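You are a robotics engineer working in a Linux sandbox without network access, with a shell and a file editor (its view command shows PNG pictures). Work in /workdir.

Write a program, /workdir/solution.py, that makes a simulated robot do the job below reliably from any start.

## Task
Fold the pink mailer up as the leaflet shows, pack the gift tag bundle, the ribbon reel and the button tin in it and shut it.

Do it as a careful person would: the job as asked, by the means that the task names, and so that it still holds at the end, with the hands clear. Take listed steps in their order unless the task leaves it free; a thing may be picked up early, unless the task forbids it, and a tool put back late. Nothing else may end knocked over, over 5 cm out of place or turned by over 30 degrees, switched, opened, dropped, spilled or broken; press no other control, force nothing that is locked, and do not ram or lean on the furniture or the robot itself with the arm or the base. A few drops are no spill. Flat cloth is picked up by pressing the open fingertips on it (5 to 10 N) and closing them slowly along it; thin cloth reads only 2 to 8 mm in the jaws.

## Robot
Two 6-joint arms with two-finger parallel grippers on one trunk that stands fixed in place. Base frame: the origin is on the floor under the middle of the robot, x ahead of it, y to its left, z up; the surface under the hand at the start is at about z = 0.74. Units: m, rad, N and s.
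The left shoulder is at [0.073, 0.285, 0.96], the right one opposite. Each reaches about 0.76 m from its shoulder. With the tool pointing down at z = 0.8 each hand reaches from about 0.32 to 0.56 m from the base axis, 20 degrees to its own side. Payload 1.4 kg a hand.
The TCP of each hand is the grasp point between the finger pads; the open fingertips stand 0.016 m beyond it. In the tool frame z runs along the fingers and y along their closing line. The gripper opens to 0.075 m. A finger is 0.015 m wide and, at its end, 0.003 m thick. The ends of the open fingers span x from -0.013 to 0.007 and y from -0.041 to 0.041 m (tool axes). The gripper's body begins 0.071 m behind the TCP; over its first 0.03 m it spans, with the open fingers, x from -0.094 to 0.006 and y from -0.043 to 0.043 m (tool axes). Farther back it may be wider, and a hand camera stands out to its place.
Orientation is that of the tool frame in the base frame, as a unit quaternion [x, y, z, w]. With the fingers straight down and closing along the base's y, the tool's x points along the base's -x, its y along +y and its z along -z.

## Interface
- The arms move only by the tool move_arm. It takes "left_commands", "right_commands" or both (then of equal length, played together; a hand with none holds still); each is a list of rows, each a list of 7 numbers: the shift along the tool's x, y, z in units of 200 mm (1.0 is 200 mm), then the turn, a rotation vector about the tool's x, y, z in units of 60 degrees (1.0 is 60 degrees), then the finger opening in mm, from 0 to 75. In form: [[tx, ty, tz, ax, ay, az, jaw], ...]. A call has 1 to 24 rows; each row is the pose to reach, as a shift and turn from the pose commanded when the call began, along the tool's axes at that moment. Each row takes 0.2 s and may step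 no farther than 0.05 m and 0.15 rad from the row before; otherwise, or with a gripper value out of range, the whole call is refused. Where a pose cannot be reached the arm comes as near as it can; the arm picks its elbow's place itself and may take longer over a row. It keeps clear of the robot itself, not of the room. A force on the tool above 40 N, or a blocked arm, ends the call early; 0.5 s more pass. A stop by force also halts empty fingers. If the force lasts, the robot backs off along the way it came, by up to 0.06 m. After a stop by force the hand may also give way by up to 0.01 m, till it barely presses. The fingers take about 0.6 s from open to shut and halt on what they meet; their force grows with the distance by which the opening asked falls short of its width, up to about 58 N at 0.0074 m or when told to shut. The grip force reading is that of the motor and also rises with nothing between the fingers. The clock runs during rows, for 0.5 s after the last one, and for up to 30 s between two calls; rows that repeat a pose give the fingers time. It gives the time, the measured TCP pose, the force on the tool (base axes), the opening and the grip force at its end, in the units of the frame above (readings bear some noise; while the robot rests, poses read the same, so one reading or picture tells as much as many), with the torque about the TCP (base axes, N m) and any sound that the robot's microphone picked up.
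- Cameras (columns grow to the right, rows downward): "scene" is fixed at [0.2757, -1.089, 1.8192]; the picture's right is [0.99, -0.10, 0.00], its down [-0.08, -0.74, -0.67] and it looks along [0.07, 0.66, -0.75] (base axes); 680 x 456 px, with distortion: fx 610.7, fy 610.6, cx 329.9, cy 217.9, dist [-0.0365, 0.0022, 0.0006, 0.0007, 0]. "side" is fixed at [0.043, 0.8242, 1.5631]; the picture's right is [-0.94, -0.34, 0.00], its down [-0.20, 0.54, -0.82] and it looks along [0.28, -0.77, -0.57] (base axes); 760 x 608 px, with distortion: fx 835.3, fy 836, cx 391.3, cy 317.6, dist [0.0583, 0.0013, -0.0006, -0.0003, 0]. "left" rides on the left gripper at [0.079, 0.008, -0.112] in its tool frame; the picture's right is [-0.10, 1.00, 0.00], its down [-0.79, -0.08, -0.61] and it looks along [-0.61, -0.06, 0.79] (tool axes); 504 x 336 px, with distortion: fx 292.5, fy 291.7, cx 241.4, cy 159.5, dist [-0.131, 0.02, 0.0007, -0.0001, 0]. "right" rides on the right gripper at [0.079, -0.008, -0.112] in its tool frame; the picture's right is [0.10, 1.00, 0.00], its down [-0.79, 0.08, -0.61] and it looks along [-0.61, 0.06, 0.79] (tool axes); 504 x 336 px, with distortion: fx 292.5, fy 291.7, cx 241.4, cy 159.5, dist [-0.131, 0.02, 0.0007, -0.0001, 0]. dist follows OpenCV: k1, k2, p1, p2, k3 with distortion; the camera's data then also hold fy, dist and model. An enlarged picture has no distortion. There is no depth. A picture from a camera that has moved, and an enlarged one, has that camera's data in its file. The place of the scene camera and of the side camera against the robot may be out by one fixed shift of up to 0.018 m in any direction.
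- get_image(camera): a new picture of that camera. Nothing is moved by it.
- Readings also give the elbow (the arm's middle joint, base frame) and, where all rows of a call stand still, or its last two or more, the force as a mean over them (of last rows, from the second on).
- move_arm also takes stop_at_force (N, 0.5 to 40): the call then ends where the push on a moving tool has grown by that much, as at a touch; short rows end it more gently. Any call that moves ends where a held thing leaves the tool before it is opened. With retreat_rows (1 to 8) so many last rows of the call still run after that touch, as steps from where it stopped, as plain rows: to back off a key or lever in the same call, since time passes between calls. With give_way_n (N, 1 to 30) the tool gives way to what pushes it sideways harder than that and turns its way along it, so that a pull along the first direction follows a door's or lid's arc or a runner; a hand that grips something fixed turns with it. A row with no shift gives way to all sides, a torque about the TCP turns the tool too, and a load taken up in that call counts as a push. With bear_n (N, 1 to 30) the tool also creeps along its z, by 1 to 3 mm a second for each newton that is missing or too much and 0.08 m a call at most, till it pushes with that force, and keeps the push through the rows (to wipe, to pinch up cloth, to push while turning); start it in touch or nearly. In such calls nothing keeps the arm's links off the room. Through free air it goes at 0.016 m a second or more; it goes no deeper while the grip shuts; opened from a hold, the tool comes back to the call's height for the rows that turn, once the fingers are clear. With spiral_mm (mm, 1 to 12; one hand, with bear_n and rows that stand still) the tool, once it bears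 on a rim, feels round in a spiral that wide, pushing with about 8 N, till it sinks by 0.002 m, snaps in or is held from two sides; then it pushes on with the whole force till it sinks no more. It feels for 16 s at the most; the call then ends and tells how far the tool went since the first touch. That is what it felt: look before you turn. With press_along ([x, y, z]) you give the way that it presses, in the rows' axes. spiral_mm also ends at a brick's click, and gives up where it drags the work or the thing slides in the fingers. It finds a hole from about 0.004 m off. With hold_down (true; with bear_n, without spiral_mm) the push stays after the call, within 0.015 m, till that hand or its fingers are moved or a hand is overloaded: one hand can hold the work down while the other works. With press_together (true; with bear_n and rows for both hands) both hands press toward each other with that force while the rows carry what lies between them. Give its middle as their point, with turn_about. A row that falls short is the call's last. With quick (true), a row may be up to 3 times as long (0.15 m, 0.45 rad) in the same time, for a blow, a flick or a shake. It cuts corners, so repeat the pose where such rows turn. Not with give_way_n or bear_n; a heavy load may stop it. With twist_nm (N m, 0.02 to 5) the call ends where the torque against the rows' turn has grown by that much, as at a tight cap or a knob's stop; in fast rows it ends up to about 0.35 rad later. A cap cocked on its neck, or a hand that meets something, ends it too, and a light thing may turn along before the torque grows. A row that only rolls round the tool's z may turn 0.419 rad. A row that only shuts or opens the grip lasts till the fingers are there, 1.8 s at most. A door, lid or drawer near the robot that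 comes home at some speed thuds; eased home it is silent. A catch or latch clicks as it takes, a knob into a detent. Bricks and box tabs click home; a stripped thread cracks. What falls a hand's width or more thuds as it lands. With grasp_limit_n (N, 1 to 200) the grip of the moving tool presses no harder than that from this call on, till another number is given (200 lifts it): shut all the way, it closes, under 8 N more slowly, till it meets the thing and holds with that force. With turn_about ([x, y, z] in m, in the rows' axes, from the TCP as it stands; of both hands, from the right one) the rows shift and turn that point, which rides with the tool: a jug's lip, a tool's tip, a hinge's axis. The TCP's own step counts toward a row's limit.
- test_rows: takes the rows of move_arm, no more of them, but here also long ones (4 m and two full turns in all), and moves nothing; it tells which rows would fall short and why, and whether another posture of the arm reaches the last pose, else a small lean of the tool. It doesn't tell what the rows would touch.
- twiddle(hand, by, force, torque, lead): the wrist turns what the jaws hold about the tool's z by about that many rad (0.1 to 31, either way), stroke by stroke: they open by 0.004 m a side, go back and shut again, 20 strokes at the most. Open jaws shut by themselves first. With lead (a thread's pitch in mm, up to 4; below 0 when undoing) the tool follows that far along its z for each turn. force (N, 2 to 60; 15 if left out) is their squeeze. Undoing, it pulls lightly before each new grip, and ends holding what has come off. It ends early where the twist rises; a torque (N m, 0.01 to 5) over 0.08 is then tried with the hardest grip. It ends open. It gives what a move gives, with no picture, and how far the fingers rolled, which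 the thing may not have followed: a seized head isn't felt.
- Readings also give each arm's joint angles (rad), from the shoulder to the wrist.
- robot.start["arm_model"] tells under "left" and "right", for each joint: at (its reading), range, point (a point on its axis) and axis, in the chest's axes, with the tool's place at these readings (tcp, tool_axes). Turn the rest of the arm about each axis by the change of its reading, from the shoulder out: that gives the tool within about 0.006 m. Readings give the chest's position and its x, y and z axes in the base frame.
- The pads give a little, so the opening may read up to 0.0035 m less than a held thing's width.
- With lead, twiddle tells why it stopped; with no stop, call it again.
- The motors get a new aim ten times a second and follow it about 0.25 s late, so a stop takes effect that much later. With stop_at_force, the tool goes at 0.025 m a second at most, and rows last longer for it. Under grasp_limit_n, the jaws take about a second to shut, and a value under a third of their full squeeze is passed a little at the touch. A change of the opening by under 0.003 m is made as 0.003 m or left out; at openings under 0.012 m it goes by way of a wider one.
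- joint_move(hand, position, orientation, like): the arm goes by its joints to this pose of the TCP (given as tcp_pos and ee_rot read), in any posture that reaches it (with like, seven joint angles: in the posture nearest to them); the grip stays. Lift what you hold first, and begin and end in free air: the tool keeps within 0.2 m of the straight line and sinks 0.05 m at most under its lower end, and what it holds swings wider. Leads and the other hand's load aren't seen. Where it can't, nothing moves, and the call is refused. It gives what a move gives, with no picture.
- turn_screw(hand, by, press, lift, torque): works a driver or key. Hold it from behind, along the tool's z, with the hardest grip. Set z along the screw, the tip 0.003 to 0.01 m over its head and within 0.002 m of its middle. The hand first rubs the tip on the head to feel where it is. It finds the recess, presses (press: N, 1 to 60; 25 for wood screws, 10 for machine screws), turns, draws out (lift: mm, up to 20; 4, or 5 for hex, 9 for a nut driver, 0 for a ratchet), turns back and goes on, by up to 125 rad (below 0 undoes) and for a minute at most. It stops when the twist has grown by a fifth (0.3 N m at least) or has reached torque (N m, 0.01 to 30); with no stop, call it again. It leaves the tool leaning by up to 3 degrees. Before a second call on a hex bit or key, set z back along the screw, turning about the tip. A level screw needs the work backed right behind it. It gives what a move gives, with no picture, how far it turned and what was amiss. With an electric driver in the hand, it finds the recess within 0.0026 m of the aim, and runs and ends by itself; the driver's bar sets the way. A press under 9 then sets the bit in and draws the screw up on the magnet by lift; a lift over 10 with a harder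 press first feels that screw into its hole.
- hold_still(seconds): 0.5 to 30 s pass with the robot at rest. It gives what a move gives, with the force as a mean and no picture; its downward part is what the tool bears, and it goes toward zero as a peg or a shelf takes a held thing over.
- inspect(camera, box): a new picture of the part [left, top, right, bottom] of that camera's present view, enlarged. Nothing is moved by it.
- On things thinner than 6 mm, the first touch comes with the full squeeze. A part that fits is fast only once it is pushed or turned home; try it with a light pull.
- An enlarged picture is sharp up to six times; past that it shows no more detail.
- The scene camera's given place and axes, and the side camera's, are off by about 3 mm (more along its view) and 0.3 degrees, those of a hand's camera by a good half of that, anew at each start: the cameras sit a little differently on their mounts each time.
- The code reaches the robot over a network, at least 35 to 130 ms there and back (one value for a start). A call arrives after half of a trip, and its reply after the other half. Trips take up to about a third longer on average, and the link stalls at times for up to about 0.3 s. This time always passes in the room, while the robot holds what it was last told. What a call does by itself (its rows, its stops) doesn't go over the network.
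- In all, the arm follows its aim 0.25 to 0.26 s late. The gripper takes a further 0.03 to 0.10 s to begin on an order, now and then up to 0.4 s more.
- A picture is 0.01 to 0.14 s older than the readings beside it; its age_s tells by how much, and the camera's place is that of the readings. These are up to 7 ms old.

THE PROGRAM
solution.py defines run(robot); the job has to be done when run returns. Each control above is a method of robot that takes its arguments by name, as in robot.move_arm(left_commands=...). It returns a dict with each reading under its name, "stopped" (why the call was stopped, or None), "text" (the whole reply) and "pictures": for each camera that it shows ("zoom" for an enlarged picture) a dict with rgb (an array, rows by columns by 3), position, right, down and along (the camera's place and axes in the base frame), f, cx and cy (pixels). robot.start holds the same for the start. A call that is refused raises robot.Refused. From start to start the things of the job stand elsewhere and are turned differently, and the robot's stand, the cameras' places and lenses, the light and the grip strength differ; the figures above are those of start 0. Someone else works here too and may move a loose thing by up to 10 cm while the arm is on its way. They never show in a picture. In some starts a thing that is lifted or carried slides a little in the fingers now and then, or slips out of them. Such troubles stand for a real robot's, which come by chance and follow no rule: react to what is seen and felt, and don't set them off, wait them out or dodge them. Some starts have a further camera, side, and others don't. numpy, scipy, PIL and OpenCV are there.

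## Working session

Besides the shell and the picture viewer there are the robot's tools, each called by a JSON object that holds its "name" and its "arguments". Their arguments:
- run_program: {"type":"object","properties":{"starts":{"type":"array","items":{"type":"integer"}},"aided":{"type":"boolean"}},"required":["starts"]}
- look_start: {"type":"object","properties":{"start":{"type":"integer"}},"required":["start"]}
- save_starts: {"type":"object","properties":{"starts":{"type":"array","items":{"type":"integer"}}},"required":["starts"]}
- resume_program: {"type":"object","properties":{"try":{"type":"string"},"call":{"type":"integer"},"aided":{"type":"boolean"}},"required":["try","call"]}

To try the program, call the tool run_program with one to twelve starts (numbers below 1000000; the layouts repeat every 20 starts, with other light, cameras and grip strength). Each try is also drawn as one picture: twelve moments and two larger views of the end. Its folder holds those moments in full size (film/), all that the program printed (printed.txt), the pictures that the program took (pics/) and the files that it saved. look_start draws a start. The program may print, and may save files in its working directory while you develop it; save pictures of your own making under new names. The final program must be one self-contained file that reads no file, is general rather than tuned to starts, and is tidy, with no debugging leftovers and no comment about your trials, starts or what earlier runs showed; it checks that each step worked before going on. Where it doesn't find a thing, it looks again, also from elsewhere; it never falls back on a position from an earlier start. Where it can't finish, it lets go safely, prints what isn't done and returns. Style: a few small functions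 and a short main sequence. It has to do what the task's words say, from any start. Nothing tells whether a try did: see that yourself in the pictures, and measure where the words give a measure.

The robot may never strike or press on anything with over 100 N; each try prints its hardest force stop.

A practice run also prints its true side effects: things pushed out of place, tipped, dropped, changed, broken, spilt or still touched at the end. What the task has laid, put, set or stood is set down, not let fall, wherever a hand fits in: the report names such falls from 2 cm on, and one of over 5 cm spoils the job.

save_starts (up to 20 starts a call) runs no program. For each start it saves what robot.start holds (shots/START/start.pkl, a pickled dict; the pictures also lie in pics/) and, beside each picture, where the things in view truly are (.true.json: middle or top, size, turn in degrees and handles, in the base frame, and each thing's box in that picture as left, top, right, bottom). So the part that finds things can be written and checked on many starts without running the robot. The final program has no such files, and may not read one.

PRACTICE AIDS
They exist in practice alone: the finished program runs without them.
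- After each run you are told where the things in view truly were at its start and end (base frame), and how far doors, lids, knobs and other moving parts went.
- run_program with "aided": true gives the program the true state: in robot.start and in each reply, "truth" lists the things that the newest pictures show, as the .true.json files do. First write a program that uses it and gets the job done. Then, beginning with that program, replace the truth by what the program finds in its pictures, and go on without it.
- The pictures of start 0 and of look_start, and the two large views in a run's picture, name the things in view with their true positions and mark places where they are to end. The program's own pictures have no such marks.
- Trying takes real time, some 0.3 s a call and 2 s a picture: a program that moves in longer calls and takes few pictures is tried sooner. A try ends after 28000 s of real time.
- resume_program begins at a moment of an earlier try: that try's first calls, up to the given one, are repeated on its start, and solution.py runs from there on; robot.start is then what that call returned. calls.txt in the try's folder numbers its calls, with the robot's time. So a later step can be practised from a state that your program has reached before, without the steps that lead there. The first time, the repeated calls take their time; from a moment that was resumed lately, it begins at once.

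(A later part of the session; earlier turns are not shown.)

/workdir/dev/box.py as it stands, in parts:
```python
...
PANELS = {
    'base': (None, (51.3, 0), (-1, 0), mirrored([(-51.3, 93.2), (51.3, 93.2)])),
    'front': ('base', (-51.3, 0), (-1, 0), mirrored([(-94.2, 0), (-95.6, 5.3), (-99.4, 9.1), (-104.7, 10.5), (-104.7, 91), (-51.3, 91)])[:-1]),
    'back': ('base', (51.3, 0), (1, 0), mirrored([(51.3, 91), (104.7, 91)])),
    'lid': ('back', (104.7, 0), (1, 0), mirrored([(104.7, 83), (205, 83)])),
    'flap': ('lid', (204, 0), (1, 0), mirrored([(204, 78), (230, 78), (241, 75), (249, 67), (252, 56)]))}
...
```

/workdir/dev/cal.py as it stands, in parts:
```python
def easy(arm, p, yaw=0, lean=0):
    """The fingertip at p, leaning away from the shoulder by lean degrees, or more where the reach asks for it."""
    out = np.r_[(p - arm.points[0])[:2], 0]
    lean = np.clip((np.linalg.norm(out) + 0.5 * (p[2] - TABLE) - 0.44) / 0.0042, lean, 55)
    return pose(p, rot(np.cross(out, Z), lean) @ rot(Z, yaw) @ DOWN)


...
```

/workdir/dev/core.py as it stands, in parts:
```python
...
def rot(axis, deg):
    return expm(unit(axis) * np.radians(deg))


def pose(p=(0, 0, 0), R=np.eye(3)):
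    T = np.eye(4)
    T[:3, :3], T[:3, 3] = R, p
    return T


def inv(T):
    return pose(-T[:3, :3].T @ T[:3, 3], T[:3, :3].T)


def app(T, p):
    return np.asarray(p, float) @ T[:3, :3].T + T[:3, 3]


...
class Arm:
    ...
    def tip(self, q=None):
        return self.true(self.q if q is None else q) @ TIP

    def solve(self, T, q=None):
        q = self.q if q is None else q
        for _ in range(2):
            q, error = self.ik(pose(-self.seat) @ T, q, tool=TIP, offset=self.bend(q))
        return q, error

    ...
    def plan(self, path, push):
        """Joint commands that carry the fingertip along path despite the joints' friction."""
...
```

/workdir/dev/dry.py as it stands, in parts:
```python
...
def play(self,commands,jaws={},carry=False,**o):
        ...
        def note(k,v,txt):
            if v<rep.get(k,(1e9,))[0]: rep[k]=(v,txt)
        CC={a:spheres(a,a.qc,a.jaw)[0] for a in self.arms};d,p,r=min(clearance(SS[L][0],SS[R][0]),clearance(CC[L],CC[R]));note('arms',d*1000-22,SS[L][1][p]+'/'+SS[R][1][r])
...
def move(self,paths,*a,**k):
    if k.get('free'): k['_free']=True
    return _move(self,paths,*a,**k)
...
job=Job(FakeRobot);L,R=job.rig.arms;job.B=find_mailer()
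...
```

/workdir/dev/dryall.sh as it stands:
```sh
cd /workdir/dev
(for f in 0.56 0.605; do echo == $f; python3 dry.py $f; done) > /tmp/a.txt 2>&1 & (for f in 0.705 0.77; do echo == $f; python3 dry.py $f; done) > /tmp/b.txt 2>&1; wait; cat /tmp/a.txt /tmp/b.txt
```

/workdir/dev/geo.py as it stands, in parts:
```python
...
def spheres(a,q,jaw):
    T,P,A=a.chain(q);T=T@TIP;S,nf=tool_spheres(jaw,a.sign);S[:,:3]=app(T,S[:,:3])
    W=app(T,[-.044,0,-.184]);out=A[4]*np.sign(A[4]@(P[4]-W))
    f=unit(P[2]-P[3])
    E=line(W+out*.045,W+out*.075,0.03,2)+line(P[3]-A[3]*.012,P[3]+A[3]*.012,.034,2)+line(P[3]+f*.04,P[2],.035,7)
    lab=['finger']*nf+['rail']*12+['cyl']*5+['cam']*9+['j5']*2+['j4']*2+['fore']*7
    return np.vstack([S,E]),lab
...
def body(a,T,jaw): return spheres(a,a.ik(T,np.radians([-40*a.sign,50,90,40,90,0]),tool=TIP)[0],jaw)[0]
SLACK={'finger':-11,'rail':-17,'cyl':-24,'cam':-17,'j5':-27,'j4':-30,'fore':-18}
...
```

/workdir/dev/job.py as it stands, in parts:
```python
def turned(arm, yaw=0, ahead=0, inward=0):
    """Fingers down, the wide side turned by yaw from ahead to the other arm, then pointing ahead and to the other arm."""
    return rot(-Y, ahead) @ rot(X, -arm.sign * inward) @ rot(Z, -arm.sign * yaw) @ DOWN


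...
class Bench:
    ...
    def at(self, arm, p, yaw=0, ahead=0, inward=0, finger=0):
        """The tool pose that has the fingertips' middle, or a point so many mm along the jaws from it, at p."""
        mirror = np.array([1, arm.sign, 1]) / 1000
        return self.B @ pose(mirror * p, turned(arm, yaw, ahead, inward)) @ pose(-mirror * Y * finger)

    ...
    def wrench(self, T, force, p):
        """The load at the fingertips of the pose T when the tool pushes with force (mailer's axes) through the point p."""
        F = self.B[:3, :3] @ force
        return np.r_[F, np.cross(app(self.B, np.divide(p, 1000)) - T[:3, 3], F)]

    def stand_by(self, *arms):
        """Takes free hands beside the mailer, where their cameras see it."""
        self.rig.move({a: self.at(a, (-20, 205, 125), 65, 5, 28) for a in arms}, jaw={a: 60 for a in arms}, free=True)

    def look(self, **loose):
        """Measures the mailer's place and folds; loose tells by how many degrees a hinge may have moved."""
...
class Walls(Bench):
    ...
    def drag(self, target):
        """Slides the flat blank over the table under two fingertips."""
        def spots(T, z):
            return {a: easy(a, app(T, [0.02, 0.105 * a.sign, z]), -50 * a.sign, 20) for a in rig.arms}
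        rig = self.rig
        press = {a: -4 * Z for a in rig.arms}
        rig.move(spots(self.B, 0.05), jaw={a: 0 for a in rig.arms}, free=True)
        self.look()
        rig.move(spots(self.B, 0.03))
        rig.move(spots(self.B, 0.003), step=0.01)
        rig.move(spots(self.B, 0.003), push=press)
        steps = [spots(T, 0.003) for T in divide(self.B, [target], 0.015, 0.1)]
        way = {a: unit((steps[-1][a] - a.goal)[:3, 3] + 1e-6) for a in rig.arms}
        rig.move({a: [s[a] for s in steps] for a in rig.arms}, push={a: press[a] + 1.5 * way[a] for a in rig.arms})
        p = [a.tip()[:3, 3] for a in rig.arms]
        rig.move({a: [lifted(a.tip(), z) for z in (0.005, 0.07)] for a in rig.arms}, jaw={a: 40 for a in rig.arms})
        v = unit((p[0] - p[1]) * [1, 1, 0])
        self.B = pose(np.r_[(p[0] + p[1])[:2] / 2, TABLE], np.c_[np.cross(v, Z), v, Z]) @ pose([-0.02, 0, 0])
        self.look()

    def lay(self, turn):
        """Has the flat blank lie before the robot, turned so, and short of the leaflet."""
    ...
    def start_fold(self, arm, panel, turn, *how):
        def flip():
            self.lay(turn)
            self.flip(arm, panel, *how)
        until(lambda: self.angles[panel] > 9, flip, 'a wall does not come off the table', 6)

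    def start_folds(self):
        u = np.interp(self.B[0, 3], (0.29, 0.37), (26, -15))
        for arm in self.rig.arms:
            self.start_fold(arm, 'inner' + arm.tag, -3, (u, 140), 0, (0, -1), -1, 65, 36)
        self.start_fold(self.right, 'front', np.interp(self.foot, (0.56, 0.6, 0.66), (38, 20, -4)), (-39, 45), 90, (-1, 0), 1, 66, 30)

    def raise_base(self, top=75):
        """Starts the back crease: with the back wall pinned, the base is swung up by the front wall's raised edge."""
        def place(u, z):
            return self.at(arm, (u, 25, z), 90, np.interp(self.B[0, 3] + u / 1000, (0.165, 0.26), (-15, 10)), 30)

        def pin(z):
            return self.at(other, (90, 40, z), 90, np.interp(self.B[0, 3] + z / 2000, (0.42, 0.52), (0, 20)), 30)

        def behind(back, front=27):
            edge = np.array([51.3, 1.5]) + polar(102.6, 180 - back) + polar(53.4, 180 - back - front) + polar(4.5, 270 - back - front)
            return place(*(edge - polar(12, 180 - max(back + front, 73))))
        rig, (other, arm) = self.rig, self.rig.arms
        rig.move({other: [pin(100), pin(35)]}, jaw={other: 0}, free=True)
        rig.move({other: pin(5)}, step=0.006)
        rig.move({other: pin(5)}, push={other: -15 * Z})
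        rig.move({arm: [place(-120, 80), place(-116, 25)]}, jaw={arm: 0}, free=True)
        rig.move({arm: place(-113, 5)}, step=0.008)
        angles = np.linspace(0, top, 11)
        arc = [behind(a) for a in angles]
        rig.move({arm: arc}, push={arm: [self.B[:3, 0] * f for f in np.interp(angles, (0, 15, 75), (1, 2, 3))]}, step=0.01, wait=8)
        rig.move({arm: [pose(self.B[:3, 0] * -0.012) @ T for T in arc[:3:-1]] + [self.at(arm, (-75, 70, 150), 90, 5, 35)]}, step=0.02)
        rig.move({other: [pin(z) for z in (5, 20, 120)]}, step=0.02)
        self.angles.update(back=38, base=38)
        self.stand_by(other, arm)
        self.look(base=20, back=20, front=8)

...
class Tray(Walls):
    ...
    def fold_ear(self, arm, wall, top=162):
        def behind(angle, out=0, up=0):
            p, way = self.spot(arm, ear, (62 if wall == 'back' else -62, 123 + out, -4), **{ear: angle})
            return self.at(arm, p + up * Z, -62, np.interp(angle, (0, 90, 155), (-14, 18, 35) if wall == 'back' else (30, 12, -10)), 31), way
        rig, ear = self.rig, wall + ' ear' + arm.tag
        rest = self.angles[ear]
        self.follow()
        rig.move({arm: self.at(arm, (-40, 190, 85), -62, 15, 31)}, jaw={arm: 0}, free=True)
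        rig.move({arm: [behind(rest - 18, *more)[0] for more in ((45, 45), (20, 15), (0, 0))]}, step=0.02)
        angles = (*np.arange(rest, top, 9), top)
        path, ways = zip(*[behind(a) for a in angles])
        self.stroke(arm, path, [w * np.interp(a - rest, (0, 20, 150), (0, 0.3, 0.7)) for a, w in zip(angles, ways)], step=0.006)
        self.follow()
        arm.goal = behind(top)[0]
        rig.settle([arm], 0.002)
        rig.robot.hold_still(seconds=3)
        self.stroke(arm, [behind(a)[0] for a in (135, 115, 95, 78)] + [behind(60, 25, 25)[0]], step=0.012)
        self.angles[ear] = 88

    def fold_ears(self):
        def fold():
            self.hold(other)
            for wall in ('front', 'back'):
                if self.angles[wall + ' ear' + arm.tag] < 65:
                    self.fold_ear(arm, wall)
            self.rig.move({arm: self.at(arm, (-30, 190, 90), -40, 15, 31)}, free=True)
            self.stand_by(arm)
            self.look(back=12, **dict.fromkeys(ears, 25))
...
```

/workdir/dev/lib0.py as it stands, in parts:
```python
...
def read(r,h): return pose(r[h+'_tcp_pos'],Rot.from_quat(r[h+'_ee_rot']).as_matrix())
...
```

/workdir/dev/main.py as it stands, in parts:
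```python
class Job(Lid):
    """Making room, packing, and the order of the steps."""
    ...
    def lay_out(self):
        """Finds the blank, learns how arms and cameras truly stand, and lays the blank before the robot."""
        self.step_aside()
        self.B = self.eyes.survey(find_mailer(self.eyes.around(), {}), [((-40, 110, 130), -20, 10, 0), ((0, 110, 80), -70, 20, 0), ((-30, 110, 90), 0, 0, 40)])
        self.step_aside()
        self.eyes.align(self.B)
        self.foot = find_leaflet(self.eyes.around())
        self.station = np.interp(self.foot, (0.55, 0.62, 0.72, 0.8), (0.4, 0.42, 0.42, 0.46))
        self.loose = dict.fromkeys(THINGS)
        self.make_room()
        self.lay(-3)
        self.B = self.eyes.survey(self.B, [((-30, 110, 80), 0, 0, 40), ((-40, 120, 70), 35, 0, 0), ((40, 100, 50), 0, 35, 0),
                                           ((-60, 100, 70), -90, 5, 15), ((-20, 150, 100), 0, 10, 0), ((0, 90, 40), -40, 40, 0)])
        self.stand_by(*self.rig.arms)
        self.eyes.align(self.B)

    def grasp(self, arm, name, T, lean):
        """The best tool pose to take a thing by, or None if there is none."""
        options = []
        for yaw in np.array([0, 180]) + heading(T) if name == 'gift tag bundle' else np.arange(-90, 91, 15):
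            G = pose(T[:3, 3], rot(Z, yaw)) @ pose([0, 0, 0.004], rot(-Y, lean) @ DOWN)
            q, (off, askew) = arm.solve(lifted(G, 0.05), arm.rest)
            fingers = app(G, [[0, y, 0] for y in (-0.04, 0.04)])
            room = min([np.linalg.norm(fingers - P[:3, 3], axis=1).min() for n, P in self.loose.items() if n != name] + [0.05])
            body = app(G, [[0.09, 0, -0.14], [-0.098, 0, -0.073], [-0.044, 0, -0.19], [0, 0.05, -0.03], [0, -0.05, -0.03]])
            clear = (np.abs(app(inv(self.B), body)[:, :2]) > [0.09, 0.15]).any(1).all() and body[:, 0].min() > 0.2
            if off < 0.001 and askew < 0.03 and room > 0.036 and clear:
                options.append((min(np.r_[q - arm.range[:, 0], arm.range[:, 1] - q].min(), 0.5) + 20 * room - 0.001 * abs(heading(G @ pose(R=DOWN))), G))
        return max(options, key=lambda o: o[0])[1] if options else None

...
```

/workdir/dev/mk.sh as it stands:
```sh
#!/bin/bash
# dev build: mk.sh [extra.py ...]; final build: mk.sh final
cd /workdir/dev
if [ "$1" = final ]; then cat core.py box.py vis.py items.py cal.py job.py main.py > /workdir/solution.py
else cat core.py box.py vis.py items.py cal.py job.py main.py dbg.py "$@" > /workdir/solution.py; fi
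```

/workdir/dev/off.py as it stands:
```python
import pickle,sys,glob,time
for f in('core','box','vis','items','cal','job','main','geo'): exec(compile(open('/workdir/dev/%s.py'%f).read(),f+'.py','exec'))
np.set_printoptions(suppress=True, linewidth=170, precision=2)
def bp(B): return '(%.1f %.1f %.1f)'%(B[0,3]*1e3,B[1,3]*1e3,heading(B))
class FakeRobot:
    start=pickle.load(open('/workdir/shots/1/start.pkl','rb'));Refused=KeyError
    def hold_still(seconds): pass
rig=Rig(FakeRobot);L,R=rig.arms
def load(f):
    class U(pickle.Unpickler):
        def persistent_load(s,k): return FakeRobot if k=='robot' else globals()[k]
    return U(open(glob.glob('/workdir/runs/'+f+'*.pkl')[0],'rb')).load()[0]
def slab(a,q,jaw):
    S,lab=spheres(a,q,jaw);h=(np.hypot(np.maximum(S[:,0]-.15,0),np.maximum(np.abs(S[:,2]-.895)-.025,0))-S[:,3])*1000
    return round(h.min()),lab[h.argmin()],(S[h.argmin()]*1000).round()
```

```bash
cd /workdir/dev; python3 - <<'E'
g=open('geo.py').read();g=g[:g.index('SLACK=')]+'''SLACK={'finger':20,'rail':11,'cyl':16,'cam':14,'j5':15,'j4':15,'fore':15}
def chest(S,lab):
    dx=S[:,0]-.147;dz=np.maximum(S[:,2]-.855,.803-S[:,2])
    return (np.hypot(dx.clip(0),dz.clip(0))+np.maximum(dx,dz).clip(None,0)-S[:,3])*1000-np.array([SLACK[l] for l in lab])
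'''
open('geo.py','w').write(g)
s=open('job.py').read()
s=s.replace('''        self.rig.move({a: self.at(a, (-20, 205, 125), 65, 5, 28) for a in arms}, jaw={a: 60 for a in arms}, free=True)
''','''        centre = np.r_[max(self.B[0, 3] - 0.02, 0.3), self.B[1:3, 3]]
        self.rig.move({a: pose(centre + [0, 0.205 * a.sign, 0.125], turned(a, 65, 5, 28)) for a in arms}, jaw={a: 60 for a in arms}, free=True)
''')
s=s.replace('''@ pose([-0.02, 0, 0])
        self.look()
''','''@ pose([-0.02, 0, 0])
        self.stand_by(*rig.arms)
        self.look()
''')
s=s.replace('''        rig.move({arm: self.at(arm, (-40, 190, 85), -62, 15, 31)}, jaw={arm: 0}, free=True)''','''        rig.move({arm: self.at(arm, (-25, 190, 95), -62, 12, 31)}, jaw={arm: 0}, free=True)''')
s=s.replace("self.at(arm, (-30, 190, 90), -40, 15, 31)","self.at(arm, (-20, 195, 110), -40, 10, 31)")
open('job.py','w').write(s)
m=open('main.py').read()
m=m.replace("else np.arange(-90, 91, 15):","else np.arange(-45, 136, 15) * -arm.sign:")
m=m.replace("((0, 90, 40), -40, 40, 0)","((0, 100, 40), -40, 40, 0)").replace("((40, 100, 50), 0, 35, 0)","((40, 110, 50), 0, 35, 0)")
m=m.replace("and body[:, 0].min() > 0.2","and body[:, 0].min() > 0.19")
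open('main.py','w').write(m)
d=open('dry.py').read()
d=d.replace("rep[k]=(v,txt)","rep[k]=(v,txt+(' '+str((app(inv(job.B),a.tip()[:3,3])*1000).round()) if k in('slab','leaf') else ''))")
open('dry.py','w').write(d)
E
bash dryall.sh
```

```text
== 0.56
survey                     arms=6(finger/finger)
drag                       slab=-13(Lcam [ 20. 105.   3.])
flip                       joint=9(RJ4) slab=-23(Rfinger [-75. -45.  -1.])
raise_base                 arms=14(rail/finger) box=14(Rfinger:front) boxleaf=14()
raise_base/stand_by        boxleaf=14()
fold_front/pinch           boxleaf=14()
fold_front/bend            table=-7(Rrail)
fold_front/stand_by        boxleaf=6()
fold_back/pinch            boxleaf=6()
let_go/release             arms=-1(finger/finger) boxleaf=6()
let_go/stand_by            boxleaf=6()
fold_back/bend             boxleaf=6()
fold_back/release          boxleaf=6()
fold_ear                   leaf=-16(Rj5 [  96. -138.   40.])
seat_tab                   arms=13(finger/finger) box=8(Rfinger:flap)
start_flap                 arms=3(finger/finger)
fold_flap                  jump=9(L) arms=10(j5/finger) joint=9(RJ4)
rows 2329.5 -> 465.90000000000003 s
== 0.605
survey                     arms=6(finger/finger)
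flip                       joint=9(RJ4) slab=-6(Rfinger [-75. -45.  -1.])
raise_base                 arms=14(rail/finger) box=14(Rfinger:front) boxleaf=14()
raise_base/stand_by        boxleaf=14()
fold_front/pinch           boxleaf=14()
fold_front/bend            table=-7(Rrail)
let_go/release             arms=-1(finger/finger)
fold_ear                   leaf=12(Rj5 [  96. -138.   40.])
seat_tab                   arms=13(finger/finger) box=8(Rfinger:flap)
start_flap                 arms=3(finger/finger)
fold_flap                  arms=11(j5/finger) joint=9(RJ4)
rows 2311.5 -> 462.3 s
== 0.705
survey                     arms=3(finger/finger)
flip                       joint=9(LJ4)
raise_base                 arms=13(rail/finger) box=14(Rfinger:front)
fold_front/bend            table=-7(Rrail)
let_go/release             arms=-1(finger/finger)
fold_ear                   joint=9(LJ4)
seat_tab                   arms=13(finger/finger) box=8(Rfinger:flap)
start_flap                 arms=3(finger/finger)
fold_flap                  arms=12(j5/finger) joint=9(RJ4)
rows 2261.0 -> 452.20000000000005 s
== 0.77
survey                     arms=1(finger/finger)
flip                       joint=9(LJ4) askew=3(R)
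raise_base                 arms=9(rail/finger) box=14(Rfinger:front)
fold_front/bend            table=-7(Rrail)
let_go/release             arms=-1(finger/finger)
fold_ear                   joint=9(LJ4)
seat_tab                   arms=13(finger/finger) box=8(Rfinger:flap)
start_flap                 arms=3(finger/finger)
start_flap/pinch           joint=9(RJ4)
fold_flap                  jump=4(L) arms=14(j5/finger) joint=8(RJ4)
rows 2268.0 -> 453.6 s
```

```bash
cd /workdir/dev; cat > /tmp/t.py <<'E'
exec(open('/workdir/dev/off.py').read())
job=Job(FakeRobot);L,R=job.rig.arms
def ev(a,T,jaw,F):
    a.q,e=a.solve(T,a.rest)
    if e[0]>.001 or e[1]>.05: return -99
    S,lab=spheres(a,a.plan([T],[F])[0],jaw);return int(chest(S,lab).min())
for foot in(.56,.605):
  for psi in(15,0,-10,-20,-30,-40):
    reach=max((np.array(p[3])@rot(Z,psi)[0,:2]).max() for p in PANELS.values())/1000
    job.B=pose([foot-reach-.016,0,.74],rot(Z,psi));s='%.3f psi %3d x0 %.3f flip'%(foot,psi,job.B[0,3])
    for v in(-65,-45,45):
        T=job.at(R,(-39,v,2),90,4,0,finger=36);T2=job.at(R,(-39,v,2),90,-30,0,finger=31);s+=' v%d:%d/%d'%(v,ev(R,T,72,job.wrench(T,-17*Z,(-39,-v,0))),ev(R,T2,62,job.wrench(T2,-17*Z,(-39,-v,0))))
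    s+=' base'
    for v,ah,inw in((25,10,30),(25,-10,30),(-30,0,30),(-30,-10,30),(-30,-10,15),(-30,0,10)):
        s+=' %d'%min(ev(R,job.at(R,(u,v,z),90,ah,inw),0,np.zeros(6)) for u,z in((-120,80),(-116,25),(-113,5)))
    print(s)
E
python3 /tmp/t.py
```

```text
0.560 psi  15 x0 0.286 flip v-65:-26/12 v-45:-23/17 v45:-21/42 base -30 4 -27 -9 -19 -36
0.560 psi   0 x0 0.292 flip v-65:-4/54 v-45:-5/54 v45:-18/57 base -37 -7 -23 -8 -4 -21
0.560 psi -10 x0 0.286 flip v-65:3/65 v-45:-1/62 v45:-16/48 base -47 -22 -26 -14 -6 -21
0.560 psi -20 x0 0.287 flip v-65:16/79 v-45:9/72 v45:-15/43 base -52 -36 -31 -17 0 -10
0.560 psi -30 x0 0.295 flip v-65:31/100 v-45:21/90 v45:-21/47 base -53 -46 -33 -21 -1 -6
0.560 psi -40 x0 0.310 flip v-65:52/129 v-45:39/116 v45:-16/59 base -53 -46 -24 -13 9 4
0.605 psi  15 x0 0.331 flip v-65:-3/-99 v-45:-5/59 v45:-3/87 base 5 47 13 34 21 -1
0.605 psi   0 x0 0.337 flip v-65:22/-99 v-45:20/97 v45:12/101 base 5 37 21 37 38 21
0.605 psi -10 x0 0.331 flip v-65:32/107 v-45:27/107 v45:7/93 base -7 21 15 31 36 21
0.605 psi -20 x0 0.332 flip v-65:52/120 v-45:44/117 v45:10/88 base -17 8 14 27 44 31
0.605 psi -30 x0 0.340 flip v-65:75/115 v-45:65/135 v45:21/92 base -28 -3 11 23 43 33
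0.605 psi -40 x0 0.355 flip v-65:93/110 v-45:83/149 v45:26/104 base -25 -3 21 31 54 47
```

```bash
cd /workdir/dev; python3 - <<'E'
s=open('job.py').read()
s=s.replace("self.start_fold(self.right, 'front', np.interp(self.foot, (0.56, 0.6, 0.66), (38, 20, -4)), (-39, 45), 90, (-1, 0), 1, 66, 30)",
 "self.start_fold(self.right, 'front', np.interp(self.foot, (0.56, 0.6), (-28, -4)), (-39, -55 if self.foot < 0.63 else 45), 90, (-1, 0), 1, 66, 30)")
s=s.replace('''        rig, (other, arm) = self.rig, self.rig.arms
        rig.move({other: [pin(100)''','''        rig, (other, arm) = self.rig, self.rig.arms
        self.lay(np.interp(self.foot, (0.56, 0.6), (15, -2)))
        rig.move({other: [pin(100)''')
s=s.replace("(0.165, 0.26), (-15, 10))","(0.165, 0.21, 0.27), (-17, -8, 10))")
s=s.replace("easy(a, app(T, [0.02, 0.105 * a.sign, z]), -50 * a.sign, 20)","easy(a, app(T, [0.02, 0.105 * a.sign, z]), -65 * a.sign, 20)")
s=s.replace("(-14, 18, 35) if wall == 'back'","(np.interp(self.foot, (0.56, 0.62), (-2, -14)), 18, 35) if wall == 'back'")
open('job.py','w').write(s)
E
bash dryall.sh | grep -E '==|slab|leaf=|FAIL|arms=-'; ./mk.sh
```

```text
== 0.56
drag                       slab=7(Lcam [ 20. 105.   3.]) boxleaf=15()
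drag/stand_by              boxleaf=14()
flip                       arms=-56(finger/j5)
raise_base                 arms=14(rail/finger) slab=9(Rfinger [-118.  -25.   52.]) box=14(Rfinger:front) boxleaf=14()
raise_base/stand_by        boxleaf=14()
fold_front/pinch           boxleaf=14()
fold_front/stand_by        boxleaf=6()
fold_back/pinch            boxleaf=6()
let_go/release             arms=-1(finger/finger) boxleaf=6()
let_go/stand_by            boxleaf=6()
fold_back/bend             boxleaf=6()
fold_back/release          boxleaf=6()
== 0.605
flip                       arms=-49(finger/j5) joint=9(RJ4)
raise_base                 arms=14(rail/finger) box=14(Rfinger:front) boxleaf=14()
raise_base/stand_by        boxleaf=14()
fold_front/pinch           boxleaf=14()
let_go/release             arms=-1(finger/finger)
== 0.705
let_go/release             arms=-1(finger/finger)
== 0.77
let_go/release             arms=-1(finger/finger)
```

```bash
cd /workdir; ls dev; wc -l dev/*.py
```

```text
box.py
cal.py
core.py
dbg.py
dry.py
dryall.sh
geo.py
items.py
job.py
last.py
lay.py
lib0.py
main.py
mk.sh
mont.py
off.py
old
plot.py
pr.sh
vis.py
vis0.py
x1.py
x2.py
   31 dev/box.py
  135 dev/cal.py
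  300 dev/core.py
  130 dev/dbg.py
   75 dev/dry.py
   89 dev/geo.py
   67 dev/items.py
  507 dev/job.py
    8 dev/last.py
    8 dev/lay.py
   79 dev/lib0.py
  160 dev/main.py
   14 dev/mont.py
   15 dev/off.py
   14 dev/plot.py
  206 dev/vis.py
   48 dev/vis0.py
   15 dev/x1.py
   16 dev/x2.py
 1917 total
```

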